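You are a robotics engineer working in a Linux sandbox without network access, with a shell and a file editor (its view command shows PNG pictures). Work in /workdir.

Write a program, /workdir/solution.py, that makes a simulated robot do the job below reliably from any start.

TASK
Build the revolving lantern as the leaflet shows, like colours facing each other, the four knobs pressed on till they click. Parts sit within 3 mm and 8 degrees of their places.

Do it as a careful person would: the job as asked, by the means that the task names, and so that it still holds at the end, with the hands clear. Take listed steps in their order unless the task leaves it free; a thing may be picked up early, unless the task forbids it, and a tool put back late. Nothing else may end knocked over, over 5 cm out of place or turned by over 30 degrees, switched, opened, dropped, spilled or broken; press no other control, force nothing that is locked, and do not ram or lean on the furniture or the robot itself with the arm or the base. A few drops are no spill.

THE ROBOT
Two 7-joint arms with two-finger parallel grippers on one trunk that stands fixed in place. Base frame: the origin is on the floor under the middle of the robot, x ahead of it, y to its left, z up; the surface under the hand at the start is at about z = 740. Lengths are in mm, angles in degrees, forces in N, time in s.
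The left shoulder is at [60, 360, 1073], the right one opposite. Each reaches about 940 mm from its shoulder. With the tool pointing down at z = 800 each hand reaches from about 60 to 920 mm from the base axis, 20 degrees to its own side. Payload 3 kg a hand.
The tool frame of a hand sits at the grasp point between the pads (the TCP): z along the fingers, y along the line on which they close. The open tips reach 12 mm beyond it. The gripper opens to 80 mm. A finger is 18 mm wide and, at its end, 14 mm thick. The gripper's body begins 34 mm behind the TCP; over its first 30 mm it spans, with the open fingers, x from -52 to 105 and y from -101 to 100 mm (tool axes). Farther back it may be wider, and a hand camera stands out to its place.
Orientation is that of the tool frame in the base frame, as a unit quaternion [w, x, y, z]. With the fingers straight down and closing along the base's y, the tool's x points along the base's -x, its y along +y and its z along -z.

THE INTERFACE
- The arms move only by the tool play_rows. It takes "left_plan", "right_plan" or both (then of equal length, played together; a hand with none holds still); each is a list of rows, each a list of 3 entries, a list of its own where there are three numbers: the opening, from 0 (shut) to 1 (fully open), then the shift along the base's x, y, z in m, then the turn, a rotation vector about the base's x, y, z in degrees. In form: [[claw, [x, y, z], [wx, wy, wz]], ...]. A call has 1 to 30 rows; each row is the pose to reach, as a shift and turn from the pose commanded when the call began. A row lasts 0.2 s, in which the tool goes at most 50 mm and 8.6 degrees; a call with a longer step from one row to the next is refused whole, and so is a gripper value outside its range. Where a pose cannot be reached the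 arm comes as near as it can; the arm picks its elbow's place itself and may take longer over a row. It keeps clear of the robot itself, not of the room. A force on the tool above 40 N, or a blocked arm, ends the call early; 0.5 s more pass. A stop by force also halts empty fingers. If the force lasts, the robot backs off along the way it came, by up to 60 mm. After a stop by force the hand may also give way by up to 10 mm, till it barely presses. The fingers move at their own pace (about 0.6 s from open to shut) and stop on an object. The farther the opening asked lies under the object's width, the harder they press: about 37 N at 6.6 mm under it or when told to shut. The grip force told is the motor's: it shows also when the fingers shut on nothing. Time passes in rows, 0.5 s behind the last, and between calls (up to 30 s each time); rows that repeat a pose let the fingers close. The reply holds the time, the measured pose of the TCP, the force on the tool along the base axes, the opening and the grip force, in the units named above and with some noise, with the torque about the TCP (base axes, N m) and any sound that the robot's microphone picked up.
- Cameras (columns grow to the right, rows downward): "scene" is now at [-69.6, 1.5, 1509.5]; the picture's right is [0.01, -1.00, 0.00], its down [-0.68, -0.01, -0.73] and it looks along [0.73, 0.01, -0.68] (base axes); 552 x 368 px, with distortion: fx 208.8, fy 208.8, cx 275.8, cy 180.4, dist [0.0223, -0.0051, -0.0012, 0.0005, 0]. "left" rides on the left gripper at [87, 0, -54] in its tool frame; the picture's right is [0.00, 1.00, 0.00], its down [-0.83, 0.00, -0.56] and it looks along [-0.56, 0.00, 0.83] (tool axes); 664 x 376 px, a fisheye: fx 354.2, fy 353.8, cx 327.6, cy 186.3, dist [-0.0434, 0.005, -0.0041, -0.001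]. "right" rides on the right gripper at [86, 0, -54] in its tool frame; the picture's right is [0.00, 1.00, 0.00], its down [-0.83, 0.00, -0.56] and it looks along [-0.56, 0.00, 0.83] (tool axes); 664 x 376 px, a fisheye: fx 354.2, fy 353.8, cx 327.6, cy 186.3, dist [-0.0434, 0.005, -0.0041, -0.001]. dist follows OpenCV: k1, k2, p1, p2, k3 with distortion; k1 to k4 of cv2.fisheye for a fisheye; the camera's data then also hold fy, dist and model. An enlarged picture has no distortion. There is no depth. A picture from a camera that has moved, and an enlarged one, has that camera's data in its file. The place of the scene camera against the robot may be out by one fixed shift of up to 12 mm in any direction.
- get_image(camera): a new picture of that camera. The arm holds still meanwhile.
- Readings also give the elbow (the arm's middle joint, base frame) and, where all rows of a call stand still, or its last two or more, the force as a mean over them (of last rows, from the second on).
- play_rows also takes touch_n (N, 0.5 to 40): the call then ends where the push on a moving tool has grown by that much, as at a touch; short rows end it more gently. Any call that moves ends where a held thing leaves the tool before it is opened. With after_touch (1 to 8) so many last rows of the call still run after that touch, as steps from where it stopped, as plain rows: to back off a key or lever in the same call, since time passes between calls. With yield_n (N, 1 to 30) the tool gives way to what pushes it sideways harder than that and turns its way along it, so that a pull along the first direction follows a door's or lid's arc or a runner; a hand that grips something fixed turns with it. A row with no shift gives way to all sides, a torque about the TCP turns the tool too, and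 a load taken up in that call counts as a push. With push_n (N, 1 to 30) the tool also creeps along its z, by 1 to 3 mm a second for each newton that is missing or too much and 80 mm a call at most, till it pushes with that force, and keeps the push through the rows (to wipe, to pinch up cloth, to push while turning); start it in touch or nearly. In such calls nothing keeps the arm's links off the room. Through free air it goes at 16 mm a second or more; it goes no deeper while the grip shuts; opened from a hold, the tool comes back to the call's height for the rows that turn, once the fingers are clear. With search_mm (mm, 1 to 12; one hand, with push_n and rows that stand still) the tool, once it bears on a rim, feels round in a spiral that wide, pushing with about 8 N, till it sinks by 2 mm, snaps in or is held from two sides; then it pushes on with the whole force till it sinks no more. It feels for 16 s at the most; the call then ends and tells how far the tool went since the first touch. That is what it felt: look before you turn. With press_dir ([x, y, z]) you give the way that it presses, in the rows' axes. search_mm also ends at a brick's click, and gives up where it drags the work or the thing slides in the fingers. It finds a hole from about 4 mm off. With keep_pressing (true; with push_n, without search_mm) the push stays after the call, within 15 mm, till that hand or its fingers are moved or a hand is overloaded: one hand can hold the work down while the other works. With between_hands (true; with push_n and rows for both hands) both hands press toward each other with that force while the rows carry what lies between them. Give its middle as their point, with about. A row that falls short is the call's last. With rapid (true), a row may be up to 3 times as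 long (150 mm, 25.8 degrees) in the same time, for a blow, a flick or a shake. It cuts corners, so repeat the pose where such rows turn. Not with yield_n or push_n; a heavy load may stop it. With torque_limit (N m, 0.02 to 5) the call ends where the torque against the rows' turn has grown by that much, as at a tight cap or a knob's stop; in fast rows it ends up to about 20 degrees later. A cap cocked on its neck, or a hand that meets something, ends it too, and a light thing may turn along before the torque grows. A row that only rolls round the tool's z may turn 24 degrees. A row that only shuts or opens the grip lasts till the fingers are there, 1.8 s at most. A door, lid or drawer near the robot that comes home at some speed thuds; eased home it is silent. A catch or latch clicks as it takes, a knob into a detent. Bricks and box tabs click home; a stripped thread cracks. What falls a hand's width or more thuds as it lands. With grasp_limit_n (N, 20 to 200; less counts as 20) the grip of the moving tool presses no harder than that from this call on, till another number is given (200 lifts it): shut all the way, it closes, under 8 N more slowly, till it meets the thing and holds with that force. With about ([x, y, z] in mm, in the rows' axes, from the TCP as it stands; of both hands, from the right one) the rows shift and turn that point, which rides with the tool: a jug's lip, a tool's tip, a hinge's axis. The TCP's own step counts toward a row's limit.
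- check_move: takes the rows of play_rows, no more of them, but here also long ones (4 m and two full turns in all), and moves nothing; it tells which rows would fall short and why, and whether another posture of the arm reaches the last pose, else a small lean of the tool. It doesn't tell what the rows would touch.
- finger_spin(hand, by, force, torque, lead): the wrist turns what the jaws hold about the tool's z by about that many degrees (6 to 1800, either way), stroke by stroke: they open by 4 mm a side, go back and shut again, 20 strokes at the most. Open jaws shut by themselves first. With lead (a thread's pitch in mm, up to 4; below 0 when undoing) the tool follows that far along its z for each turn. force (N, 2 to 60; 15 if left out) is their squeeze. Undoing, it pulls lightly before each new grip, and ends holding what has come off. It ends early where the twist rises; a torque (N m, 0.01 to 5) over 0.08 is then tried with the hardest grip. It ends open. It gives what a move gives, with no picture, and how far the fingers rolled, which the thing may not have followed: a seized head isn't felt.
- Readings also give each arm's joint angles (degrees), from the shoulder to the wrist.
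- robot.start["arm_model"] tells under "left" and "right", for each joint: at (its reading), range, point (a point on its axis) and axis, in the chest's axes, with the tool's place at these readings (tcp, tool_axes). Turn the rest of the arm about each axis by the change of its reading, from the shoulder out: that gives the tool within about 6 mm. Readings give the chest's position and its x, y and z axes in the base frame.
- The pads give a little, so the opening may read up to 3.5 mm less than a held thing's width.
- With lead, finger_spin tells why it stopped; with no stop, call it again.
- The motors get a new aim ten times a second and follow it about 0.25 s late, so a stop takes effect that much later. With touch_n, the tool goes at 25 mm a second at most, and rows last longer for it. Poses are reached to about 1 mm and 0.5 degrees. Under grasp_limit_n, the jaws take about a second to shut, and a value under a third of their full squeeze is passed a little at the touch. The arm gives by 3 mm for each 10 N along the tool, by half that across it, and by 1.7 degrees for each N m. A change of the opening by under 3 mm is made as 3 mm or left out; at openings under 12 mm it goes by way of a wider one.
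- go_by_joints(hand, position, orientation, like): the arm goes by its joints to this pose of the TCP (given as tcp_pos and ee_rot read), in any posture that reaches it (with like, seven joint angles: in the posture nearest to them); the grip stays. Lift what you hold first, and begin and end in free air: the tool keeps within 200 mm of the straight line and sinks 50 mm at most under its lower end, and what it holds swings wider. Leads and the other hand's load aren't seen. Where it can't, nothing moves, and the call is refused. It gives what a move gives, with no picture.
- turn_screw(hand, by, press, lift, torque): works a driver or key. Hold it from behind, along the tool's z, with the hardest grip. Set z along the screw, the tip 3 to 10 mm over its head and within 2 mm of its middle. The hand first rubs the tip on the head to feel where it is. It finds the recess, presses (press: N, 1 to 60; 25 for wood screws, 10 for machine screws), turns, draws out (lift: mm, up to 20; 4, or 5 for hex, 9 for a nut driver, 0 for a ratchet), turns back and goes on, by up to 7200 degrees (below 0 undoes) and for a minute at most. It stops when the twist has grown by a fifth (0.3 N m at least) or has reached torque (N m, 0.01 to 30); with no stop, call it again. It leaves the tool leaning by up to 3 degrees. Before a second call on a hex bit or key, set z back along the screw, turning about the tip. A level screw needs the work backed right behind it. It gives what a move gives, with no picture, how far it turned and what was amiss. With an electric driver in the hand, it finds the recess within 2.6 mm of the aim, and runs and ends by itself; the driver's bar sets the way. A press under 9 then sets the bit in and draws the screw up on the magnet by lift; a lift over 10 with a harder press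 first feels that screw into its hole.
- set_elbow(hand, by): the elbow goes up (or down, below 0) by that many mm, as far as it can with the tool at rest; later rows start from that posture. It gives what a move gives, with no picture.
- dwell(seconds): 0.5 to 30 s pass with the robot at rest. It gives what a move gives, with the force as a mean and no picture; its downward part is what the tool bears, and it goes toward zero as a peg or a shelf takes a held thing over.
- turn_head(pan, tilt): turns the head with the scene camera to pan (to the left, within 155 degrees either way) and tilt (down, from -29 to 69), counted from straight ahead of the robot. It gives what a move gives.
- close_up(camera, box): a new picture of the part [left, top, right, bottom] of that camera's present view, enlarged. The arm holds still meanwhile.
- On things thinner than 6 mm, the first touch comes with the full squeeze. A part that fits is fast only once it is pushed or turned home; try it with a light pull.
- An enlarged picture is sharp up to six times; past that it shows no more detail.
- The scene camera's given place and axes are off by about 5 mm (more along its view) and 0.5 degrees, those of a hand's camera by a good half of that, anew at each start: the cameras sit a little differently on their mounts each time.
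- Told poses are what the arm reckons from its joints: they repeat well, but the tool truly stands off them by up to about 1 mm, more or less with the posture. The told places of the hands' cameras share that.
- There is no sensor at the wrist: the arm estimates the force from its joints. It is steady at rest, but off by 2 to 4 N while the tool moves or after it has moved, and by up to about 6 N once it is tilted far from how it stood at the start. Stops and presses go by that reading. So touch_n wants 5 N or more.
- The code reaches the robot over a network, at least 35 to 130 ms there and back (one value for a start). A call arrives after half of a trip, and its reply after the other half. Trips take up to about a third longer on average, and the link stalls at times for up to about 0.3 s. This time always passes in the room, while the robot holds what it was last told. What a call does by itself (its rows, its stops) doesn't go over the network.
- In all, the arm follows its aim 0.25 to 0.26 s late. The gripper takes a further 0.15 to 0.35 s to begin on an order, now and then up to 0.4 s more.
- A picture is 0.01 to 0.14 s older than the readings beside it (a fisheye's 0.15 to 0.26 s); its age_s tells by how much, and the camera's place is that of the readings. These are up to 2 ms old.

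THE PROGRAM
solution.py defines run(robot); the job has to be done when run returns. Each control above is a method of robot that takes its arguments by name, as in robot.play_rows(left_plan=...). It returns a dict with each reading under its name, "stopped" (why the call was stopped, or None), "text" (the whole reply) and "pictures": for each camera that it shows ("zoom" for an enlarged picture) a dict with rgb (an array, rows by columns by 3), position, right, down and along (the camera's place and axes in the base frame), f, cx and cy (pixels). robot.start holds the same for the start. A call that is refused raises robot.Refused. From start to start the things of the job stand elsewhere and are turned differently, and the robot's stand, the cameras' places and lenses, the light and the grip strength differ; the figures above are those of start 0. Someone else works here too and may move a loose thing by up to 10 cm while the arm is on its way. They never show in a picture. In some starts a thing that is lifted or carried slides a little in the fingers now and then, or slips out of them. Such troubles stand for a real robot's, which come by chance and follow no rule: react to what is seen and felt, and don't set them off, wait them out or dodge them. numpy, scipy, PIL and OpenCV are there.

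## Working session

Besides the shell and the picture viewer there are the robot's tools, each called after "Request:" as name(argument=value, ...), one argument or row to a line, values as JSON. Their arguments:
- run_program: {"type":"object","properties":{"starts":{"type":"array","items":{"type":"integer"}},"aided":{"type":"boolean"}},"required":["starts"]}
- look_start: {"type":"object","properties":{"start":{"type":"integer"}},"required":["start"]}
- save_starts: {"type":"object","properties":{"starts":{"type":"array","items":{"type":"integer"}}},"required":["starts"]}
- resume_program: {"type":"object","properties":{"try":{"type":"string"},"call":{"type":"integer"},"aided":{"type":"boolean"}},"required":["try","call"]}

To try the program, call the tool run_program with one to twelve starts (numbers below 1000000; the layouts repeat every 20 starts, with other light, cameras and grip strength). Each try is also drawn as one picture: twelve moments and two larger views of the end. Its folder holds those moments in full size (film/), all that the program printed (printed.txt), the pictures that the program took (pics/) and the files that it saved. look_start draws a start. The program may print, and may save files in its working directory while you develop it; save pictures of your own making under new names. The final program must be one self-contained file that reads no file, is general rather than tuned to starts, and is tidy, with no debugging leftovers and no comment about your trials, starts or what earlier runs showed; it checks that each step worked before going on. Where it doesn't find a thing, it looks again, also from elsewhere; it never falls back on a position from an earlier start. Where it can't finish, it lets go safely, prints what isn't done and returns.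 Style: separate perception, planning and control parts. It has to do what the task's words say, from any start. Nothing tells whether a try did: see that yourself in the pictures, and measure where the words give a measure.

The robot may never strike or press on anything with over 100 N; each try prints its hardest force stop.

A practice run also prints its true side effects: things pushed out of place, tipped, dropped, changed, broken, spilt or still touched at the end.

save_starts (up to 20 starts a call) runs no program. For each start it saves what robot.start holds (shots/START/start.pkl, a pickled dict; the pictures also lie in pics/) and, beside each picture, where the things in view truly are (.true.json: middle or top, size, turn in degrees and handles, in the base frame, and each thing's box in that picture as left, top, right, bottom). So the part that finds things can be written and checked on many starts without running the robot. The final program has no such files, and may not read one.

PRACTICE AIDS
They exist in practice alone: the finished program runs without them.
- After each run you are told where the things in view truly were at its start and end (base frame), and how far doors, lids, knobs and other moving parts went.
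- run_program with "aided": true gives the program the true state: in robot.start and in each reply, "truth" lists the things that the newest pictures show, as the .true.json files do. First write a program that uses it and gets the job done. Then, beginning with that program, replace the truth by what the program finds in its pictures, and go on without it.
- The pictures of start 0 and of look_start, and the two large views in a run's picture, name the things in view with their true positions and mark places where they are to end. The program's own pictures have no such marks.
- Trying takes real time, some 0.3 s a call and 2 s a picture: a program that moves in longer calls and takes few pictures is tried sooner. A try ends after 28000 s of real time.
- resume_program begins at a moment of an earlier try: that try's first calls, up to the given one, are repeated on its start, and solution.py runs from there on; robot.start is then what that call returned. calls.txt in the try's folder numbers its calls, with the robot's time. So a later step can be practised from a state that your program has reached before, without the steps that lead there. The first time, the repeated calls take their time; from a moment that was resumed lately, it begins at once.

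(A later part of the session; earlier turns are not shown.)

```bash
cd /workdir; cat src/e_cameras.py src/f_planning.py
```

```text
# =============================================================================
# Perception: the cameras, their errors, and the measurements the job asks for
# =============================================================================

def told_tool(reading, side):
    w, x, y, z = reading[side + "_ee_rot"]
    return pose(reading[side + "_tcp_pos"], axes=Rotation.from_quat([x, y, z, w]).as_matrix())


class Camera:
    """One of the robot's cameras; `error` leads from its told pose to its true one."""

    def __init__(self, robot, name):
        self.robot, self.name = robot, name
        self.lens = robot.start["pictures"][name]
        self.size = np.array(np.shape(self.lens["rgb"])[1::-1])
        self.error, self.gains = np.eye(4), None

    def _close_ups(self, boxes):
        pictures = [self.robot.close_up(camera=self.name, box=np.ravel(box).tolist())["pictures"]["zoom"]
                    for box in boxes]
        if self.gains is None:
            self.gains = table_gains(pictures)
        views = [View(picture, self.gains) for picture in pictures]
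        for view in views:
            view.camera = view.told @ self.error
        return views


class HeadCamera(Camera):
    PAN, TILT = 4, 42
    WORK_AREA = np.array([(x, y, z) for x, z in ((480, TABLE_Z), (1000, 900)) for y in (-430, 540)])

    def __init__(self, robot):
        super().__init__(robot, "scene")
        robot.turn_head(pan=self.PAN, tilt=self.TILT)
        view = View(robot.get_image(camera="scene")["pictures"]["scene"], (1, 1, 1))
        corners = view.project(self.WORK_AREA).clip(2, self.size - 2)
        (left, top), (right, bottom) = corners.min(0), corners.max(0)
        middle = (left + right) / 2
        self.boxes = [(left, top, middle + 2, bottom), (middle - 2, top, right, bottom)]

    def views(self):
        return self._close_ups(self.boxes)

    def calibrate(self, views, seen_at, truly_at):
        """Corrects the camera's pose by where the base seemed to stand and where a hand's camera found it."""
        told = views[0].told
        camera = shifted(told, truly_at[:3, 3] - seen_at[:3, 3])
        for view in views:
            view.camera = camera
        fit = fit_pose(views, BASE.mesh, truly_at, (4, 4, 8, 0.2, 0.2, 0.4), frame=camera)
        self.error = inverse(told) @ truly_at @ inverse(fit.at) @ camera
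        for view in views:
            view.camera = view.told @ self.error


class HandCamera(Camera):
    def __init__(self, robot, side):
        super().__init__(robot, side)
        self.mount = inverse(told_tool(robot.start, side)) @ camera_pose(self.lens)

    def view(self, tool, points, border=12.0):
        """An enlarged picture of these points, with `border` mm around them, from the hand as it stands."""
        local = moved(inverse(tool @ self.mount @ self.error), points)
        angles = np.arctan2(np.linalg.norm(local[:, :2], axis=1), local[:, 2]).clip(0, 1.2)
        radii = angles * np.polyval(np.r_[self.lens["dist"][::-1], 1], angles ** 2)
        pixels = (self.lens["cx"], self.lens["cy"]) + self.lens["f"] * radii[:, None] * unit(local[:, :2])
        pad = border * self.lens["f"] / np.linalg.norm(local, axis=1).mean()
        low, high = (pixels.min(0) - pad).clip(0, self.size), (pixels.max(0) + pad).clip(0, self.size)
        half = np.minimum(max((high - low).max(), 60), self.size) / 2
        centre = np.clip((low + high) / 2, half, self.size - half)
        view, = self._close_ups([(centre - half, centre + half)])
        view.tool = view.told @ inverse(self.mount)
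        return view

    def calibrate(self, views, fits):
        """Finds the camera's error from fits of the base in several told views; gives the base's true pose."""
        arm_noise = np.diag([0.35] * 3 + [0.05] * 3) ** 2
        whiteners = [np.linalg.cholesky(np.linalg.inv(fit.covariance + arm_noise)).T for fit in fits]

        def base_at(values):
            return pose(values[6:9], values[9])

        def misfits(values):
            undo = inverse(small_motion(values[:6]))
            seen = [view.told @ undo @ inverse(view.told) @ base_at(values) for view in views]
            return np.concatenate([values[:3] / 3, values[3:6] / 0.4, [(values[8] - TABLE_Z) / 1.0]] + [
                whitener @ offset_between(at, fit.at) for whitener, at, fit in zip(whiteners, seen, fits)])

        first = np.r_[np.zeros(6), fits[0].at[:3, 3], yaw_of(fits[0].at)]
        values = optimize.least_squares(misfits, first, loss="soft_l1", f_scale=2.0).x
        self.error = small_motion(values[:6])
        for view in views:
            view.camera = view.told @ self.error
        return base_at(values)


SEARCH_LOW, SEARCH_HIGH = (505, -480), (960, 560)
STOCK = ((BASE, 1, 90), (TOP, 1, 90), (POST_RACK, 1, 60), (PANEL_RACK, 1, 60), (LEAFLET, 1, 30),
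         (WHEEL, 1, 0), (LIGHT, 2, 0), (KNOB, 4, 0))


def take_stock(views):
    """Finds the whole kit as it is laid out. Gives the bench, and the names of what was not found."""
    chart, bench, missing = Chart(views), Bench(), []
    for kind, count, yaw in STOCK:
        contents = RACK_CONTENTS.get(kind, [])
        mesh = joined([(kind.mesh, pose())] + [(part.mesh, at) for part, at in contents])
        for _ in range(count):
            if kind is LEAFLET:
                at, score = chart.search(LEAFLET_FOOT, (860, -250, -yaw), (1160, 250, yaw))
                at = at if score > 0.4 else None
            else:
                fit = chart.find(mesh, (*SEARCH_LOW, -yaw), (*SEARCH_HIGH, yaw))
                at = fit.at if fit else None
            if at is None:
                missing.append(kind.name)
                continue
            chart.explain(mesh, at)
            if kind is BASE:
                bench.base = Thing(kind, at)
            else:
                (bench.loose if kind.grips else bench.fixtures).append(Thing(kind, at))
            bench.loose += [Thing(part, at @ place) for part, place in contents]
    return bench, missing


def fit_lantern(views, bench, spread):
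    """Fits the base, with the posts and the top that are on it, as one body."""
    firm = [part for part in bench.built if part.kind in (POST, TOP)]
    others = bench.surroundings() + [(part.kind.mesh, bench.base.at @ part.at)
                                     for part in bench.built if part not in firm]
    mesh = joined([(BASE.mesh, pose())] + [part.body for part in firm])
    return fit_pose(views, mesh, bench.base.at, spread, frame=raised(bench.base.at, 80), others=others)


def anchor(view, bench):
    """Nudges a view's camera so that it shows the lantern just where that is believed to stand."""
    fit = fit_lantern([view], bench, (0.8, 0.8, 0.8, 0.12, 0.12, 0.12))
    if fit.support > 0.4:
        view.camera = bench.base.at @ inverse(fit.at) @ view.camera
    return fit


def redness(view, bench, panel):
    """Of the panel's coloured field that the view shows: how much is red, and how many points that rests on."""
    field = np.array([(x, 0, z) for x in np.linspace(-42, 42, 15) for z in np.linspace(16, 100, 15)])
    points = moved(panel.at, field)
    pixels = view.project(points[view.shows(points, 3)])
    _, material, _, owner = Sight(view, [(RED_PANEL.mesh, panel.at), *bench.bodies(panel), *view.blinds]).cast(pixels)
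    pixels = pixels[(owner == 0) & (material == RED)]
    if not len(pixels):
        return 0.5, 0
    _, red, yellow, _ = family_shares(view.colours(pixels)).sum(0)
    return red / max(red + yellow, 1e-6), len(pixels)


# =============================================================================
# Planning: reach, clearance, grasps and paths
# =============================================================================

class ArmModel:
    """Kinematics of one arm, for many poses at once."""

    STRETCH_LIMIT = 42.0

    def __init__(self, start, side):
        model = start["arm_model"][side]
        chest = pose(start["chest position"], axes=np.array(start["chest axes"], float).T)
        self.zero = np.array(model["at"], float)
        self.limits = np.array(model["range"], float)
        self.limits[3, 0] = self.STRETCH_LIMIT
        self.points = moved(chest, model["point"])
        self.axes = unit(np.array(model["axis"], float) @ chest[:3, :3].T)
        self.tool = chest @ pose(model["tcp"], axes=np.array(model["tool_axes"], float).T)
        self.shoulder = self.points[0]
        self.sense = np.sign(self.axes[0, 2])

    def forward(self, joints):
        """Tool positions and axes, and each joint's point and axis."""
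        axes, shift = np.tile(np.eye(3), (len(joints), 1, 1)), np.zeros((len(joints), 3))
        points, directions = [], []
        for k in range(7):
            points.append(axes @ self.points[k] + shift)
            directions.append(axes @ self.axes[k])
            axes = axes @ turn(np.outer(joints[:, k] - self.zero[k], self.axes[k]))
            shift = points[-1] - axes @ self.points[k]
        return axes @ self.tool[:3, 3] + shift, axes @ self.tool[:3, :3], np.stack(points, 1), np.stack(directions, 1)

    def bearing(self, tool):
        return np.degrees(np.arctan2(tool[1, 3] - self.shoulder[1], tool[0, 3] - self.shoulder[0]))

    def heading(self, tool):
        """The tool's yaw, counted the way round that the last joint can go."""
        middle = self.bearing(tool) - self.sense * self.limits[6].mean()
        return middle + wrapped(np.degrees(np.arctan2(-tool[0, 1], tool[1, 1])) - middle)

    def solve(self, tools):
        """Elbow-up postures for the tool poses, and the degrees left to the nearest joint limit."""
        tools = np.array(tools)
        bearings = np.array([self.bearing(tool) for tool in tools])
        rolls = bearings - np.array([self.heading(tool) for tool in tools])
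        joints = np.tile([0.0, 25, 0, 105, 0, 50, 0], (len(tools), 1))
        joints[:, 0], joints[:, 6] = self.sense * bearings, self.sense * rolls
        low, high = self.limits.T
        for _ in range(30):
            position, axes, points, directions = self.forward(joints)
            twist = Rotation.from_matrix(tools[:, :3, :3] @ axes.transpose(0, 2, 1)).as_rotvec()
            error = np.concatenate([(tools[:, :3, 3] - position) / 300, twist], 1)
            rates = np.concatenate([np.cross(directions, position[:, None] - points) / 300, directions], 2)
            wish = np.maximum(low + 30 - joints, 0) - np.maximum(joints - high + 30, 0)
            wish[:, 2] -= joints[:, 2] * 0.5
            wish = np.radians(wish) * 0.4
            rest = error - np.einsum("bjk,bj->bk", rates, wish)
            gram = rates.transpose(0, 2, 1) @ rates + 2e-4 * np.eye(6)
            step = np.degrees(wish + (rates @ np.linalg.solve(gram, rest[..., None]))[..., 0])
            joints = joints + step * np.minimum(1, 20 / np.abs(step).max(1, keepdims=True).clip(1e-9))
            joints[:, 3] = np.maximum(joints[:, 3], self.STRETCH_LIMIT - 10)
        spare = np.minimum(joints - low, high - joints).min(1)
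        return joints, np.where(np.linalg.norm(error, axis=1) < 0.01, spare, -99.0)

    def forearm(self, joints):
        """Points along the underside of the wrist and forearm."""
        points = self.forward(joints)[2]
        elbow, wrist = points[:, 3], points[:, 5]
        line = wrist[:, None] + np.linspace(0, 0.5, 6)[:, None] * (elbow - wrist)[:, None]
        angles = np.arange(12) * np.pi / 6
        bowl = np.concatenate([np.c_[r * np.cos(angles), r * np.sin(angles), np.full(12, z)]
                               for r, z in ((25, -72), (55, -55), (75, -20))])
        return (line[:, :, None] + bowl).reshape(len(joints), -1, 3)


def box_skin(low, high, step=6.0):
    ticks = [np.linspace(a, b, int((b - a) / step) + 2) for a, b in zip(low, high)]
    grid = np.stack(np.meshgrid(*ticks), -1).reshape(-1, 3)
    return grid[np.any(np.isclose(grid, low) | np.isclose(grid, high), axis=1)]


def tube_skin(radius, low, high, step=8.0):
    angles = np.linspace(0, 2 * np.pi, int(2 * np.pi * radius / step), endpoint=False)
    return np.array([(radius * np.cos(a), radius * np.sin(a), z) for a in angles for z in np.arange(low, high, step)])


HAND_SKIN = np.concatenate([
    box_skin((-19, -102, -70), (19, 102, -34)), box_skin((-23, -102, -126), (23, 104, -70), 8),
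    box_skin((-52, -17, -80), (-19, 17, -42)), box_skin((76, -13, -78), (108, 13, -44)),
    box_skin((19, -6, -96), (80, 6, -70)), box_skin((-27, -92, -152), (27, -40, -110), 8),
    tube_skin(33, -108, -86), tube_skin(46, -240, -104)])


def finger_skin(width):
    finger = box_skin((-9.5, 0, -34), (9.5, 14.5, 12), 4)
    finger[:, 1] += width / 2 + np.interp(-finger[:, 2], (6, 23), (0, 11.5))
    return np.concatenate([finger, finger * (1, -1, 1)])


def mesh_skin(mesh, step=8.0):
    return np.concatenate([box_skin(rings.min((0, 1)), rings.max((0, 1)) + 1e-3, step) for rings, _ in mesh.pieces])


class Relief:
    """The heights of everything on the table, widened by several margins."""

    CELL, ORIGIN, SHAPE = 1.5, np.array([300.0, -650.0]), (600, 900)
    MARGINS = (1.5, 3.0, 4.5, 6.0, 9.0, 12.0, 18.0)

    def __init__(self, bodies):
        heights = np.zeros(self.SHAPE, np.float32)
        pieces = [moved(at, rings).reshape(-1, 3) for mesh, at in bodies for rings, _ in mesh.pieces]
        for piece in sorted(pieces, key=lambda corners: corners[:, 2].max()):
            cells = np.rint((piece[:, 1::-1] - self.ORIGIN[::-1]) / self.CELL).astype(np.int32)
            cv2.fillConvexPoly(heights, cv2.convexHull(cells), float(piece[:, 2].max()))
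        self.layers = {}
        for margin in self.MARGINS:
            size = 2 * int(margin / self.CELL) + 1
            wider = cv2.dilate(heights, cv2.getStructuringElement(cv2.MORPH_ELLIPSE, (size, size)))
            self.layers[margin] = np.maximum(wider + margin / 2, TABLE_Z + 1.0)

    def lift(self, points, margin):
        """How far each set of points has to rise to keep this margin."""
        cells = np.rint((points[..., :2] - self.ORIGIN) / self.CELL).astype(int).clip(0, np.array(self.SHAPE) - 1)
        return (self.layers[margin][cells[..., 0], cells[..., 1]] - points[..., 2]).max(-1)

    def clearance(self, points):
        return max([0.0] + list(itertools.takewhile(lambda margin: self.lift(points, margin) <= 0, self.MARGINS)))


def likenesses(kind, at):
    """The poses in which a part looks the same as at `at`."""
    return [at @ pose(yaw=angle) for angle in np.arange(0, 360, kind.period or 15)]


def grasp_of(kind, point, pitch):
    return pose(point, axes=tool_axes(kind.grip_yaw, pitch))


@dataclass
class Stance:
    """A tool pose, the part's pose that goes with it, and how comfortable it is (1 at best, below 0 unusable)."""
    tool: np.ndarray
    part: np.ndarray
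    ease: float


def best_stance(model, relief, parts, grasp, opening, rise):
    """Among equivalent poses of a part, the one where the hand has most room and reach, also `rise` mm higher."""
    skin = np.concatenate([HAND_SKIN, finger_skin(opening)])
    tools = [part @ grasp for part in parts]
    usable = [k for k, tool in enumerate(tools) if abs(tool[2, 1]) < 0.15 and tool[2, 2] < -0.45]
    best = Stance(tools[0], parts[0], -9.0)
    if not usable:
        return best
    joints, spare = model.solve([raised(tools[k], height) for height in (0, rise) for k in usable])
    for k, joint_spare, forearm in zip(usable, spare.reshape(2, -1).min(0), model.forearm(joints)):
        if joint_spare < 0:
            continue
        room = relief.clearance(np.concatenate([moved(tools[k], skin), forearm]))
        twist = abs(wrapped(model.heading(tools[k]) - model.bearing(tools[k])))
        ease = min((room - 2) / 7, joint_spare / 18, 1.0) - twist / 2000
        if ease > best.ease:
            best = Stance(tools[k], parts[k], ease)
    return best


@dataclass
class Transfer:
    """How one hand takes a part and sets it down: the tool in the part's frame, and the two stances."""
    grasp: np.ndarray
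    pick: Stance
    place: Stance
    ease: float


LIFTS = {SPINDLE: 25, POST: 70, RED_PANEL: 40, YELLOW_PANEL: 40}


def plan_transfer(model, relief, part, goal, rise):
    """Tries the grasps in their order of preference until one is comfortable at both ends."""
    kind, best = part.kind, None
    for point, pitch in itertools.product(kind.grips, kind.pitches):
        grasp = grasp_of(kind, point, pitch)
        pick = best_stance(model, relief, likenesses(kind, part.at), grasp, kind.opening, LIFTS.get(kind, 30))
        if pick.ease <= (best.ease if best else 0):
            continue
        place = best_stance(model, relief, likenesses(kind, goal), grasp, kind.opening, rise)
        if min(pick.ease, place.ease) > (best.ease if best else 0):
            best = Transfer(grasp, pick, place, min(pick.ease, place.ease))
            if best.ease > 0.5:
                break
    return best


def plan_route(model, relief, start, end, skin, steps=24):
    """Tool poses from start to end that pass over everything; `skin` is what the hand carries, in its frame."""
    share = np.linspace(0, 1, steps + 1)
    headings = model.heading(start), model.heading(end)
    leans = [pose(axes=turn([0, 0, -heading]) @ at[:3, :3]) for heading, at in zip(headings, (start, end))]
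    line = [pose(blend(start, end, s)[:3, 3], np.interp(s, (0, 1), headings)) @ blend(*leans, s) for s in share]
    length = distance(start, end) + 2 * abs(headings[1] - headings[0])
    margins = np.where(np.minimum(share, 1 - share) * length > 45, 18.0, 4.5)
    inward = unit((model.shoulder - line[steps // 2][:3, 3]) * (1, 1, 0))
    best = None
    for bow in (0, 40, 80, 130, 190):
        path = [shifted(at, bow * np.sin(np.pi * s) * inward) for at, s in zip(line, share)]
        forearms = model.forearm(model.solve(path)[0])
        needs = [max(relief.lift(np.concatenate([moved(at, skin), forearm]), margin), 0)
                 for at, forearm, margin in zip(path, forearms, margins)]
        path = [raised(at, lift) for at, lift in zip(path, arch_over(ndimage.maximum_filter1d(needs, 3)))]
        spare = model.solve(path)[1].min()
        if best is None or spare > best[0]:
            best = spare, [start, *path, end]
        if spare > -4:
            break
    return best[1]


def arch_over(heights):
    """The lowest concave line that lies on or above the heights."""
    index, arch = np.arange(len(heights)), np.array(heights, float)
    for first, last in itertools.combinations(index, 2):
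        chord = np.interp(index, (first, last), (heights[first], heights[last]), left=0, right=0)
        arch = np.maximum(arch, chord)
    return arch


def viewpoint(camera_mount, target, reach, heading, pitch, off_axis=34.0):
    """The tool pose from which the hand's camera sees the target `reach` mm away, `off_axis` from the tool's z."""
    axes = tool_axes(heading, pitch)
    sight = reach * np.array([-np.sin(np.radians(off_axis)), 0, np.cos(np.radians(off_axis))])
    return pose(target - axes @ (camera_mount[:3, 3] + sight), axes=axes)


def first_free(model, relief, tools, opening=80.0):
    """The first of these tool poses that the arm reaches with room to spare, or None."""
    joints, spare = model.solve(tools)
    skin = np.concatenate([HAND_SKIN, finger_skin(opening)])
    for tool, joint_spare, forearm in zip(tools, spare, model.forearm(joints)):
        if joint_spare > 3 and relief.lift(np.concatenate([moved(tool, skin), forearm]), 18.0) <= 0:
            return tool
    return None


def footprint(mesh, at):
    """The outline, seen from above, of a thing."""
    return cv2.convexHull(moved(at, mesh.corners)[:, :2].astype(np.float32))[:, 0]


def gap_between(first, second):
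    """How far apart two convex outlines are, at least; below 0 where they overlap."""
    sides = np.concatenate([outline - np.roll(outline, 1, axis=0) for outline in (first, second)])
    directions = unit(np.c_[sides[:, 1], -sides[:, 0]]).T
    a, b = first @ directions, second @ directions
    return float(np.maximum(a.min(0) - b.max(0), b.min(0) - a.max(0)).max())


def swept_by_base(start, end):
    corners = np.concatenate([footprint(BASE.mesh, blend(start, end, share)) for share in (0, 0.5, 1)])
    return cv2.convexHull(corners)[:, 0]


FARTHEST_STEPS = (("right", RED_PANEL, STEPS[8][1]), ("left", POST, STEPS[5][1]), ("left", POST, STEPS[4][1]))


def reach_at_sites(models, sites):
    """For each site of the base, the joint degrees to spare in the steps that lie farthest from their arm."""
    worst = np.full(len(sites), np.inf)
    for side, kind, seat in FARTHEST_STEPS:
        grasp = grasp_of(kind, kind.grips[0], 25)
        tools = [at @ grasp for site in sites for at in likenesses(kind, raised(site @ seat, kind.entry + 10))]
        worst = np.minimum(worst, models[side].solve(tools)[1].reshape(len(sites), -1).max(1))
    return worst


def plan_site(models, bench):
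    """Where to build: a pose of the base within easy reach, near where it stands, and the things in its way."""
    now = bench.base.at
    outlines = {thing: footprint(*thing.body) for thing in bench.fixtures + bench.loose}
    gaps_now = {thing: gap_between(footprint(*bench.base.body), outline) for thing, outline in outlines.items()}
    options = []
    for dx, dy, twist in itertools.product(range(0, -190, -15), range(-100, 61, 20), range(-48, 25, 8)):
        site = pose(now[:3, 3] + (dx, dy, 0), yaw_of(now) + twist)
        if site[0, 3] < 630:
            continue
        swept, final = swept_by_base(now, site), footprint(BASE.mesh, site)
        in_way = [thing for thing, outline in outlines.items()
                  if gap_between(swept, outline) < min(10, gaps_now[thing] - 1)
                  or gap_between(final, outline) < (28 if thing.kind in (KNOB, LIGHT) else 18)]
        if all(thing.kind in (KNOB, LIGHT, WHEEL, TOP) for thing in in_way):
            effort = np.hypot(dx, dy) / 80 + (twist / 25) ** 2 + sum(0.5 + 2 * (t.kind is not KNOB) for t in in_way)
            options.append((effort, site, in_way))
    options.sort(key=lambda option: option[0])
    best = None
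    for first in range(0, len(options), 40):
        batch = options[first:first + 40]
        if best and batch[0][0] > best[0]:
            break
        for (effort, site, in_way), spare in zip(batch, reach_at_sites(models, [option[1] for option in batch])):
            cost = effort + max(12 - spare, 0) / 4
            if best is None or cost < best[0]:
                best = cost, site, in_way
    return best[1:] if best else (now, [])


def free_spots(bench, part, keep_out, near):
    """Poses on the table, the nearest first, where a part can stand well clear of everything else."""
    outlines = [footprint(*body) for body in bench.bodies(part)] + list(keep_out)
    spots = [pose((x, y, TABLE_Z), yaw_of(part.at)) for x in range(540, 760, 20) for y in range(-420, 480, 20)]
    spots.sort(key=lambda spot: np.linalg.norm(spot[:2, 3] - near))
    for spot in spots:
        outline = footprint(part.kind.mesh, spot)
        if outline[:, 0].min() > 525 and all(gap_between(outline, other) > 38 for other in outlines):
            yield spot
```

```bash
cd /workdir; cat src/g_control.py src/h_job.py; cat dev/trace.py
```

```text
# =============================================================================
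# Control: one arm's moves
# =============================================================================

class Setback(Exception):
    """A step did not work; it may be tried again."""


def paced(path, step=36.0, swing=7.0):
    """Row poses along a path, starting and ending gently."""
    costs = [max(distance(a, b) / step, angle_between(a, b) / swing, 1e-6) for a, b in zip(path, path[1:])]
    marks = np.r_[0, np.cumsum(costs)]
    count = int(np.ceil(marks[-1] + 1))
    speeds = np.ones(count)
    speeds[[0, -1]] = 0.5
    places = np.interp(np.cumsum(speeds) / speeds.sum() * marks[-1], marks, np.arange(len(path)))
    pairs = [(min(int(place), len(path) - 2), place) for place in places]
    return [blend(path[k], path[k + 1], place - k) for k, place in pairs]


class Arm:
    def __init__(self, robot, side):
        self.robot, self.side = robot, side
        self.model = ArmModel(robot.start, side)
        self.camera = HandCamera(robot, side)
        self.claw = 1.0
        self.part, self.hold = None, None     # what it carries, and that part's pose in the tool frame
        self._note(robot.start)

    def _note(self, reply):
        self.tool = told_tool(reply, self.side)
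        self.width = reply[self.side + "_grip_width"]
        self.force = np.array(reply[self.side + "_force"], float)
        self.joints = np.array(reply[self.side + "_joint angles"], float)
        return reply["stopped"]

    def play(self, poses, **options):
        """Runs one row for each pose; gives the reason why it stopped early, or None."""
        origin = self.tool
        while poses:
            batch = list(itertools.takewhile(lambda at: angle_between(origin, at) < 100, poses[:30]))
            rows = [[self.claw, ((at[:3, 3] - origin[:3, 3]) / 1000).tolist(), turn_between(origin, at).tolist()]
                    for at in batch]
            stopped = self._note(self.robot.play_rows(**{self.side + "_plan": rows}, **options))
            if stopped:
                return stopped
            origin, poses = batch[-1], poses[len(batch):]
        return None

    def skin(self):
        carried = [moved(self.hold, mesh_skin(self.part.kind.mesh))] if self.part else []
        return np.concatenate([HAND_SKIN, finger_skin(max(self.width, 80 * self.claw)), *carried])

    def travel(self, relief, target, rest=2):
        """Goes over everything on the table to a pose in free air."""
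        rows = paced(plan_route(self.model, relief, self.tool, target, self.skin()))
        stopped = self.play(rows + [target] * rest)
        if stopped or distance(self.tool, target) > 8:
            raise Setback(f"the {self.side} hand did not get through: {stopped or 'out of reach'}")

    def glide(self, target, step=20.0, rest=1, **options):
        return self.play(paced([self.tool, target], step) + [target] * rest, **options)

    def settle(self, target, tolerance=0.25):
        """Brings the tool onto a nearby pose as exactly as its readings allow."""
        stopped = self.glide(target, step=12)
        for _ in range(3):
            if stopped or np.linalg.norm((target - self.tool)[:2, 3]) < tolerance:
                break
            stopped = self.play([shifted(self.tool, (target - self.tool)[:3, 3] * (1, 1, 0))] * 2)
        return stopped

    def lower(self, depth, careful=(), touch=7.0):
        """Goes straight down, slowly within the `careful` ranges of depth, and stops at a touch."""
        depths = [0.0]
        while depths[-1] < depth:
            ahead = min([start for start, end in careful if end > depths[-1]], default=depth) - depths[-1]
            depths.append(min(depths[-1] + np.clip(ahead, 1.5, 20), depth))
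        return self.play([raised(self.tool, -down) for down in depths[1:]], touch_n=touch)

    def open(self, width):
        self.claw = min(width / 80, 1.0)
        self.play([self.tool])

    def shut(self, squeeze=200.0):
        self.claw = 0.0
        self.play([self.tool] * 2, grasp_limit_n=squeeze)

    def feels(self, width):
        return width - 3.8 < self.width < width + 2.5 and self.width > 1.0

    def blinds(self, own):
        """The hand as it hides things from its own camera, or from another."""
        return [(finger_mesh(self.width), self.tool)] + ([] if own else [(HAND, self.tool)])


# =============================================================================
# The job
# =============================================================================

PARKS = {"left": pose((430, 540, 1080), axes=tool_axes(0)), "right": pose((430, -520, 1080), axes=tool_axes(0))}
WATCH_HEADINGS = {"left": -55.0, "right": 58.0}
ON_TABLE = (3.0, 3.0, 0.4, 0.05, 0.05, 2.0)


class Job:
    def __init__(self, robot):
        self.robot = robot
        self.arms = {side: Arm(robot, side) for side in ("left", "right")}
        self.bench = Bench()
        self.head = None

    def other(self, arm):
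        return self.arms["right" if arm.side == "left" else "left"]

    def relief(self, without=None):
        return Relief(self.bench.bodies(without))

    # ---- looking ------------------------------------------------------------

    def look(self, arm, *bodies):
        view = arm.camera.view(arm.tool, np.concatenate([moved(at, mesh.corners) for mesh, at in bodies]))
        view.blinds = arm.blinds(own=True) + self.other(arm).blinds(own=False)
        return view

    def go_to_view(self, arm, target, options):
        """Takes the camera to the first of these (reach, heading, pitch) around the target that is free."""
        relief = self.relief()
        tool = first_free(arm.model, relief, [viewpoint(arm.camera.mount, target, *option) for option in options])
        if tool is None:
            raise Setback(f"the {arm.side} camera has no free place to look from")
        if distance(tool, arm.tool) > 25 or angle_between(tool, arm.tool) > 5:
            arm.travel(relief, tool)

    def park(self, *arms):
        for arm in arms or self.arms.values():
            if distance(arm.tool, PARKS[arm.side]) > 10:
                arm.travel(self.relief(), PARKS[arm.side], rest=0)

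    def keep_watch(self, arm):
        """Posts the idle hand where its camera overlooks the lantern from the side."""
        arm.claw = 1.0
        self.go_to_view(arm, self.bench.base.at[:3, 3] + 110 * UP,
                        [(reach, WATCH_HEADINGS[arm.side], pitch, 58 - pitch)
                         for reach in (440, 400, 480) for pitch in (32, 24, 40)])

    def track_lantern(self, views, leeway=2.0):
        for spread in (leeway, 4 * leeway):
            fit = fit_lantern(views, self.bench, (spread, spread, 0.3, 0.02, 0.02, spread / 2))
            if fit.support > 0.5:
                self.bench.base.at = pose(fit.at[:3, 3], yaw_of(fit.at))
                return
        raise Setback("the lantern is not where it stood")

    # ---- getting ready --------------------------------------------------------

    def survey(self):
        self.park()
        self.head = HeadCamera(self.robot)
        views = self.head.views()
        self.bench, missing = take_stock(views)
        if missing:
            raise Setback("not found: " + ", ".join(missing))
        seen_at = self.bench.base.at
        for arm in self.arms.values():
            self.calibrate(arm)
            self.keep_watch(arm)
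        self.head.calibrate(views, seen_at, self.bench.base.at)
        base = self.bench.base
        self.bench, missing = take_stock(views)
        self.bench.base = base

    def calibrate(self, arm):
        """Measures the camera's place on the hand by looking at the bare base from several sides."""
        base, views, fits = self.bench.base, [], []
        inward = 1 if arm.side == "right" else -1
        for reach, swing, pitch in ((400, 75, 0), (330, 20, 0), (400, -35, 0), (430, 20, 28)):
            target = base.at[:3, 3] + 45 * UP
            bearing = arm.model.bearing(base.at)
            self.go_to_view(arm, target, [(reach + more, bearing + inward * swing * share, pitch + lean)
                                          for share in (1, 0.8, 0.5) for lean in (0, 12) for more in (0, 50)])
            view = self.look(arm, base.body, (BASE.mesh, pose(base.at[:3, 3], yaw_of(base.at) + 45)))
            if not views:
                found = Chart([view]).find(BASE.mesh, (*base.at[:2, 3] - 60, -90), (*base.at[:2, 3] + 60, 90))
                if not found:
                    raise Setback("the base is not where it stood")
                base.at = found.at
            fit = fit_pose([view], BASE.mesh, base.at, (5, 5, 4, 0.5, 0.5, 0.8), others=self.bench.surroundings())
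            if fit.support < 0.5:
                raise Setback("the base is not where it stood")
            views.append(view)
            fits.append(fit)
        base.at = arm.camera.calibrate(views, fits)

    def sort_panels(self):
        """Looks at the panels' faces at a slant and tells the two red ones from the two yellow ones."""
        arm, panels = self.arms["right"], [part for part in self.bench.loose if part.kind is PANEL]
        rack = next(thing for thing in self.bench.fixtures if thing.kind is PANEL_RACK)
        for swings in ((50, 40, -40), (-35, 25), (70, 30)):
            self.go_to_view(arm, rack.at[:3, 3] + 80 * UP, [(reach, yaw_of(rack.at) + swing, pitch) for swing in swings
                                                            for pitch in (5, 18) for reach in (330, 400)])
            view = self.look(arm, *[panel.body for panel in panels])
            for panel in panels:
                panel.at = fit_pose([view], PANEL.mesh, panel.at, (3, 3, 0.7, 2, 0.3, 1.5), frame=panel.at,
                                    others=self.bench.bodies(panel)).at
            shares, counts = np.array([redness(view, self.bench, panel) for panel in panels]).T
            order = np.argsort(shares)
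            if counts.min() >= 15 and shares[order[2]] - shares[order[1]] > 0.25:
                for rank, index in enumerate(order):
                    panels[index].kind = RED_PANEL if rank >= 2 else YELLOW_PANEL
                return
        raise Setback("the panels' colours could not be told")

    def draw_base_near(self):
        """Slides the base by one of its rods to where both arms reach all round it."""
        site, in_way = plan_site({side: arm.model for side, arm in self.arms.items()}, self.bench)
        for part in in_way:
            self.set_aside(part, [swept_by_base(self.bench.base.at, site)])
        for _ in range(3):
            if distance(self.bench.base.at, site) < 6 and angle_between(self.bench.base.at, site) < 3:
                return
            self.slide_base(site)

    def slide_base(self, site):
        base, arm = self.bench.base, self.arms["left"]
        self.keep_watch(self.other(arm))
        self.track_lantern([self.look(self.other(arm), base.body)])
        rod = pose((-ROD_OFFSET, ROD_OFFSET, ROD_TOP - 16))
        grasp = rod @ pose(axes=tool_axes(arm.model.bearing(base.at) - yaw_of(base.at), 10))
        arm.claw = 20 / 80
        arm.travel(self.relief(), raised(base.at @ grasp, 40))
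        if arm.lower(40):
            arm.glide(raised(arm.tool, 45))
            raise Setback("the fingers met the rod")
        arm.shut()
        if arm.feels(6):
            motion = site @ inverse(base.at)
            arm.play(paced([blend(base.at, site, share) @ inverse(base.at) @ arm.tool
                            for share in np.linspace(0, 1, 6)], 6, 1.5) + [motion @ arm.tool])
            base.at = site
        arm.open(20)
        arm.glide(raised(arm.tool, 45))
        self.track_lantern([self.look(self.other(arm), base.body)], leeway=5)

    def set_aside(self, part, keep_out):
        for spot in itertools.islice(free_spots(self.bench, part, keep_out, part.at[:2, 3]), 10):
            choice = self.choose([part], spot, 30)
            if choice:
                arm, _, transfer = choice
                self.pick(arm, part, transfer)
                self.put_down(arm, transfer.place.part)
                return
        raise Setback(f"there is no free place for the {part.kind.name}")

    # ---- taking a part --------------------------------------------------------

    def choose(self, parts, goal, rise):
        """The arm, the part and the transfer that suit this goal, or None."""
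        best = None
        for part in parts:
            relief = self.relief(without=part)
            sides = ("left", "right") if part.at[1, 3] + 0.3 * goal[1, 3] > 20 else ("right", "left")
            for side in sides:
                transfer = plan_transfer(self.arms[side].model, relief, part, goal, rise)
                if transfer and (best is None or transfer.ease > best[2].ease):
                    best = self.arms[side], part, transfer
                if best and best[2].ease > 0.2:
                    return best
        return best

    def pick(self, arm, part, transfer):
        kind = part.kind
        self.keep_watch(self.other(arm))
        part.at = transfer.pick.part
        clear = kind.height - transfer.grasp[2, 3] + 24
        span = np.linalg.norm(kind.mesh.corners[:, :2], axis=1).max()
        relief = self.relief()
        arm.claw = kind.opening / 80
        lookout = lengthwise(raised(part.at @ transfer.grasp, clear), -25 - 0.8 * span)
        arm.travel(relief, raised(lookout, max(relief.lift(moved(lookout, arm.skin()), 9.0), 0)))
        view = self.look(arm, part.body)
        lean = 1.0 if part.at[2, 3] > TABLE_Z + 5 else 0.05
        fit = fit_pose([view], kind.mesh, part.at, (5, 5, 0.7, lean, lean / 2, 3 if kind.period else 0), frame=part.at,
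                       others=self.bench.bodies(part))
        if fit.support < 0.5:
            raise Setback(f"the {kind.name} is not where it stood")
        part.at = fit.at
        arm.travel(self.relief(), raised(part.at @ transfer.grasp, clear), rest=1)
        if arm.lower(clear):
            arm.glide(raised(arm.tool, clear))
            raise Setback(f"the fingers met something beside the {kind.name}")
        arm.shut(kind.squeeze)
        if not arm.feels(kind.width):
            arm.open(kind.opening)
            arm.glide(raised(arm.tool, clear))
            raise Setback(f"the fingers missed the {kind.name}")
        self.bench.loose.remove(part)
        arm.part, arm.hold = part, inverse(transfer.grasp)
        if arm.glide(shifted(arm.tool, part.at[:3, 2] * LIFTS.get(kind, 30)), step=10, rest=0):
            raise Setback(f"the {kind.name} did not come up")

    def put_down(self, arm, spot):
        part = arm.part
        arm.travel(self.relief(), raised(spot @ inverse(arm.hold), 12))
        arm.lower(15, careful=[(6, 15)], touch=5)
        part.at = pose((*(arm.tool @ arm.hold)[:2, 3], TABLE_Z), yaw_of(arm.tool @ arm.hold))
        self.let_go(arm)
        self.bench.loose.append(part)

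    def let_go(self, arm):
        kind = arm.part.kind
        clear = kind.height + (arm.tool @ arm.hold)[2, 3] - arm.tool[2, 3] + 24
        arm.open(kind.opening)
        arm.part = None
        arm.glide(raised(arm.tool, clear + (21 if kind is POST else 0)))

    # ---- building -------------------------------------------------------------

    def measure_hold(self, arm):
        """Looks with both cameras at the lantern and at the part in the fingers above it."""
        kind, held = arm.part.kind, (arm.part.kind.mesh, arm.tool @ arm.hold)
        views = [self.look(self.other(arm), held, self.bench.base.body), self.look(arm, held, self.bench.base.body)]
        for view in views:
            view.blinds.append(held)
        self.track_lantern(views)
        for view in views:
            anchor(view, self.bench)
            view.blinds.pop()
        tool = views[1].tool
        frame = pose(tool[:3, 3], axes=(tool @ arm.hold)[:3, :3])
        for scale in (1, 4):
            spread = scale * np.array([1.5, 1.5, 1.5, 1.2, 1.2, 1.0 if kind.period else 0])
            fit = fit_pose(views, kind.mesh, tool @ arm.hold, spread, frame=frame, others=self.bench.bodies())
            if fit.support > 0.55:
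                arm.hold = inverse(arm.tool) @ fit.at
                return
        raise Setback(f"the {kind.name} does not sit in the fingers as it should")

    def insert(self, arm, seat):
        """Lines the part up over its seat and lowers it; after a miss it looks again and tries anew."""
        kind = arm.part.kind

        def seated():
            return self.bench.base.at @ seat @ inverse(arm.hold)

        relief = self.relief()
        hover = kind.entry + 9
        hover += max(relief.lift(moved(raised(self.bench.base.at @ seat, hover), mesh_skin(kind.mesh)), 4.5), 0)
        arm.travel(relief, raised(seated(), hover))
        for attempt in range(4):
            for _ in range(3):
                self.measure_hold(arm)
                target = raised(seated(), hover)
                if distance(target, arm.tool) < 3 and angle_between(target, arm.tool) < 2:
                    break
                arm.glide(target, rest=2)
            arm.settle(raised(seated(), kind.entry + 4))
            gap = arm.tool[2, 3] - seated()[2, 3]
            arm.lower(gap + 4, careful=[(0, 9), (gap - 8, gap + 4)])
            if arm.tool[2, 3] - seated()[2, 3] < 2.0:
                return
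            arm.glide(raised(arm.tool, seated()[2, 3] + hover - arm.tool[2, 3]), step=10, rest=2)
        raise Setback(f"the {kind.name} would not go in")

    def inspect(self, arm, part):
        """Checks with the watching camera that a part sits where it was put, and notes just where."""
        base = self.bench.base
        view = self.look(self.other(arm), base.body, (part.kind.mesh, base.at @ part.at))
        self.bench.built.append(part)
        self.track_lantern([view])
        others = self.bench.bodies()
        del others[len(self.bench.built)]
        fit = fit_pose([view], part.kind.mesh, base.at @ part.at, (1, 1, 2, 0.7, 0.7, 2 if part.kind.period else 0),
                       frame=base.at @ part.at, others=others)
        return fit

    def add(self, kind, seat):
        goal = self.bench.base.at @ seat
        parts = sorted((part for part in self.bench.loose if part.kind is kind), key=lambda p: distance(p.at, goal))
        choice = self.choose(parts, goal, kind.entry + 12)
        if not choice:
            raise Setback(f"no grasp serves for the {kind.name}")
        arm, part, transfer = choice
        seat = inverse(self.bench.base.at) @ transfer.place.part
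        self.pick(arm, part, transfer)
        self.insert(arm, seat)
        self.let_go(arm)
        self.inspect(arm, Thing(kind, seat))

    def carry_out(self):
        self.survey()
        self.sort_panels()
        self.draw_base_near()
        for kind, seat in STEPS:
            self.add(kind, seat)
        self.park()


def run(robot):
    Job(robot).carry_out()


# ---- development trace (never part of the final program) ----
import time as _time, pickle as _pickle, traceback as _tb, os as _os
np.set_printoptions(precision=2, suppress=True, linewidth=220)
_S = {'depth': 0, 'n': 0, 'calls': 0, 'job': None, 'fit': 0}
_LOG = open('log.txt', 'w')
def _v(x, d=1): return '(' + ' '.join(('%.*f' % (d, y)).replace('-0.' + '0' * d, '0') for y in np.ravel(x)) + ')'
def log(*a): print(' ' * _S['depth'] + ' '.join(_v(x) if isinstance(x, np.ndarray) else str(x) for x in a if not (isinstance(x, str) and not x)), file=_LOG, flush=True)
def _p(at): return '[%.1f %.1f %.1f|%.1f t%.1f]' % (*at[:3, 3], yaw_of(at), min(tilt_of(at), 180 - tilt_of(at)))
def _short(x):
    if isinstance(x, Arm): return x.side
    if isinstance(x, Kind): return x.name
    if isinstance(x, Thing): return x.kind.name + _p(x.at)
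    if isinstance(x, Transfer): return 'T(pitch %.0f g%s ease %.2f/%.2f)' % (180 - tilt_of(x.grasp), x.grasp[:3, 3], x.pick.ease, x.place.ease)
    if isinstance(x, np.ndarray) and x.shape == (4, 4): return _p(x)
    if isinstance(x, (int, float, str)): return str(x)
    return ''
def _wrap(cls, name):
    f = getattr(cls, name)
    def g(self, *a, **k):
        log(name, *[_short(x) for x in a]); _S['depth'] += 1
        if cls is Job: _S['job'] = self
        try: return f(self, *a, **k)
        except Setback as e:
            if not getattr(e, 'told', 0): log('SETBACK', e); e.told = 1; print('setback@%d: %s' % (_S['calls'], e))
            raise
        finally: _S['depth'] -= 1
    setattr(cls, name, g)
for _n, _f in list(vars(Job).items()):
    if callable(_f) and _n not in ('__init__', 'other', 'relief', 'look', 'go_to_view', 'choose', 'keep_watch', 'track_lantern', 'carry_out') and not _n.startswith('_') and not _f.__code__.co_flags & 0x20: _wrap(Job, _n)
_fit_pose = fit_pose
def fit_pose(views, mesh, guess, spread, frame=None, others=()):
    f = _fit_pose(views, mesh, guess, spread, frame, others)
    import sys
    who = sys._getframe(1).f_code.co_name
    if who in ('<listcomp>', 'find'): return f
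    name = next((k.name for k in globals().values() if isinstance(k, Kind) and k.mesh is mesh), 'lantern')
    _S['fit'] += 1
    log('F%d' % _S['fit'], name, [getattr(v, 'n', 0) for v in views], 'sup %.2f' % f.support, 'd', offset_between(guess, f.at), _p(f.at), '|| sd', _v(np.sqrt(np.diag(f.covariance)), 2))
    def enc(m): return next((k for k, v in globals().items() if isinstance(v, Kind) and v.mesh is m), None) or ('HAND' if m is HAND else list(m.pieces))
    _pickle.dump(dict(views=[dict(n=v.n, camera=v.camera, gains=v.gains, blinds=[(enc(m), a) for m, a in v.blinds]) for v in views], mesh=enc(mesh), guess=guess, spread=spread, frame=frame, others=[(enc(m), a) for m, a in others], at=f.at), _S['fits'])
    _S['fits'].flush()
    return f
_S['fits'] = open('fits.pkl', 'wb')
_cu = Camera._close_ups
def _close_ups(self, boxes):
    V = _cu(self, boxes)
    for k, v in enumerate(V): v.n, v.gains = _S['calls'] - len(V) + 1 + k, self.gains
    return V
Camera._close_ups = _close_ups
class _Robot:
    def __init__(s, r): s._r = r; s.start = r.start; s.Refused = r.Refused
    def __getattr__(s, name):
        f = getattr(s._r, name)
        def g(**k):
            _S['calls'] += 1
            r = f(**k)
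            if 'truth' in r: _S['truth'] = r['truth']
            for side in ('left', 'right'):
                if side + '_plan' in k or k.get('hand') == side:
                    rows = k.get(side + '_plan')
                    o = {a: b for a, b in k.items() if not a.endswith('_plan')}
                    log('#%d' % _S['calls'], side[0].upper(), *(('n%d' % len(rows), 'c%.2f' % rows[-1][0], np.array(rows[-1][1]) * 1000) if rows else (name,)), *['%s=%s' % (a[:5], b) for a, b in o.items() if not isinstance(b, list)], '>', np.array(r[side + '_tcp_pos']), 'w%.1f' % r[side + '_grip_width'], 'F' + _v(r[side + '_force'], 0), ('STOP' + r['stopped'][14:17]) if r['stopped'] else '', *[l for l in r['text'].split('\n') if 'sound' in l or 'hear' in l], '|| q' + _v(r[side + '_joint angles'], 0), 't%.0f' % r['time_s'])
                    if r['stopped'] and 'changed by' not in r['stopped']: log('WHY', r['stopped'], '|', r['text'].split('chest')[-1][-200:].replace('\n', ' '))
            return r
        return g
_run = run
def run(robot):
    t = _time.process_time(); w = _time.time()
    try: _run(_Robot(robot))
    except Exception as e: log(_tb.format_exc()); print('EXC', repr(e)[:150])
    log('cpu %.0f wall %.0f' % (_time.process_time() - t, _time.time() - w)); print('calls', _S['calls'], 'cpu %.0f wall %.0f' % (_time.process_time() - t, _time.time() - w))
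```

View /workdir/start0/pics/000_scene.png

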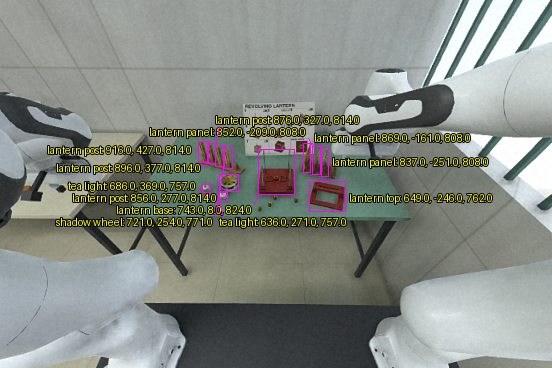

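```bash
cd /workdir; ls runs; ls runs/007_start2/pics | head -40; cat dev/common.py; cat dev/vf.py; cat dev/x1.py; cat mont.py
```

```text
002_start0
003_start0
004_start0
005_start0
006_start1
006_start15
007_start11
007_start17
007_start19
007_start2
007_start5
007_start7
008_start0
009_start0
010_start0
010_start1
010_start20
011_start0
011_start1
000_left.json
000_left.png
000_right.json
000_right.png
000_scene.json
000_scene.png
005_scene.json
005_scene.png
006_zoom.json
006_zoom.png
007_zoom.json
007_zoom.png
import sys,glob,json,pickle,time,os
sys.path.insert(0,'/workdir/dev'); import rect
for _f in sorted(glob.glob('/workdir/src/[a-z]_*.py')): exec(compile(open(_f).read(),_f,'exec'))
np.set_printoptions(precision=2,suppress=True,linewidth=200)
def overlay(view,bodies,up=1,count=900,col=(0,255,255)):
    im=cv2.resize((view.rgb[:,:,::-1]*300).clip(0,255).astype(np.uint8),None,fx=up,fy=up,interpolation=cv2.INTER_CUBIC)
    for k,(m,at) in enumerate(bodies):
        if not view.shows(moved(at,m.corners)).any(): continue
        o=Outline(view,m,at,bodies[:k]+bodies[k+1:],count)
        for p,c in zip(o.pixels,o.coloured):
            q=np.rint((p+.5)*up-.5).astype(int); im[q[1],q[0]]=col if c else (255,0,255)
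    return im
KINDS={'lantern base':BASE,'lantern post':POST,'lantern panel':RED_PANEL,'tea light':LIGHT,'lantern spindle':SPINDLE,'shadow wheel':WHEEL,'lantern top':TOP,'lantern knob':KNOB}
def truth(s):
    seen={}
    for f in glob.glob(f'/workdir/shots/{s}/pics/*.true.json'):
        for t in json.load(open(f))['things']: seen[(t['name'],tuple(t['centre']))]=t
    return [(KINDS[t['name']],pose(t['centre'][:2]+[t['foot_top_z'][0]],t['yaw']+(0 if 'panel' in t['name'] else 90))) for t in seen.values()]
"""vf.py RUN_DIR F1 F2 ... [-u UP] [-c] : overlay of fits -> /tmp/m.png (-c crops round the fitted mesh)"""
exec(open('/workdir/dev/common.py').read())
def fits(run):
    out=[None]; f=open(run+'/fits.pkl','rb')
    try:
        while 1: out.append(pickle.load(f))
    except EOFError: return out
def dec(m): return globals()[m] if m=='HAND' else globals()[m].mesh if isinstance(m,str) else Mesh(*m)
def picfile(run,n):
    calls=[int(l.split()[0]) for l in open(run+'/calls.txt') if 'close_up' in l]
    files=sorted(glob.glob(run+'/pics/*_zoom.png'),key=lambda f:int(os.path.basename(f).split('_')[0]))
    off=int(open(run+'/offset').read()) if os.path.exists(run+'/offset') else 0
    return files[calls.index(n+off)-(len(calls)-len(files))]
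def revive(run,r):
    V=[]
    for d in r['views']:
        v=View(rect.load(picfile(run,d['n'])),d['gains']); v.camera=d['camera']; v.blinds=[(dec(m),a) for m,a in d['blinds']]; v.n=d['n']; V.append(v)
    return V,dec(r['mesh']),[(dec(m),a) for m,a in r['others']]
def draw(v,mesh,at,others,crop,size=400,label=''):
    o=Outline(v,mesh,at,others,500); px=v.project(moved(at,mesh.corners)).clip(0,v.size)
    lo,hi=(px.min(0)-15,px.max(0)+15) if crop else (np.zeros(2),v.size*1.)
    s=size/max((hi-lo).max(),40); c=(lo+hi)/2; A=np.array([[s,0,size/2-s*c[0]],[0,s,size/2-s*c[1]]])
    im=cv2.warpAffine((v.rgb[:,:,::-1]*330).clip(0,255).astype(np.uint8),A,(size,size),flags=cv2.INTER_CUBIC if s>1 else cv2.INTER_AREA)
    for p,k in zip(o.pixels,o.coloured):
        q=np.rint(A@[*p,1]).astype(int)
        if 0<=q.min() and q.max()<size: im[q[1],q[0]]=(255,255,0) if k else (255,0,255)
    cv2.putText(im,label,(2,12),0,.45,(0,255,255),1); return im
if __name__=='__main__':
    run=sys.argv[1] if '/' in sys.argv[1] else glob.glob('/workdir/runs/'+sys.argv[1]+'*')[0]; a=sys.argv[2:]; F=fits(run); ims=[]
    size=int(next((x[2:] for x in a if x.startswith('-s')),400))
    for k in [int(x) for x in a if x.isdigit()]:
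        V,m,o=revive(run,F[k]); ims+=[draw(v,m,F[k]['at'],o,'-c' in a,size,f'F{k} #{v.n}') for v in V]
    rect.tile(ims,min(len(ims),1250//size),'/tmp/m.png')
def run(robot):
    j=Job(robot); j.survey()
    for side,y in(('left',420),('right',-400)):
        a=j.arms[side]; a.travel(j.relief(),pose((560,y,900),axes=tool_axes(0,-20)))
        for w in(80,30):
            a.open(w); a.camera._close_ups([(327-w*1.9-70,230,327+w*1.9+70,376)]); log('width',a.width)
        j.keep_watch(a)
    sp=next(p for p in j.bench.loose if p.kind is SPINDLE)
    arm=j.arms['left']
    home=sp.at
    for k in range(3):
        t=plan_transfer(arm.model,j.relief(sp),sp,sp.at,30)
        j.pick(arm,sp,t); arm.play([arm.tool]*10); j.look(arm,(SPINDLE.mesh,arm.tool@arm.hold))
        arm.lower(27,[(10,30)],touch=5); j.let_go(arm); j.bench.loose.append(sp)
import sys
from PIL import Image, ImageDraw
def mont(files,out,cols=2,scale=1.0):
    ims=[Image.open(f).convert('RGB') for f in files]
    if scale!=1: ims=[i.resize((int(i.width*scale),int(i.height*scale)),Image.LANCZOS) for i in ims]
    w=max(i.width for i in ims);h=max(i.height for i in ims)
    rows=(len(ims)+cols-1)//cols
    M=Image.new('RGB',(w*cols,h*rows))
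    for k,i in enumerate(ims):
        M.paste(i,((k%cols)*w,(k//cols)*h))
        ImageDraw.Draw(M).text(((k%cols)*w+3,(k//cols)*h+3),files[k].split('/')[-1],fill=(255,255,0))
    M.save(out)
if __name__=='__main__':
    mont(sys.argv[4:],sys.argv[1],int(sys.argv[2]),float(sys.argv[3]))
```

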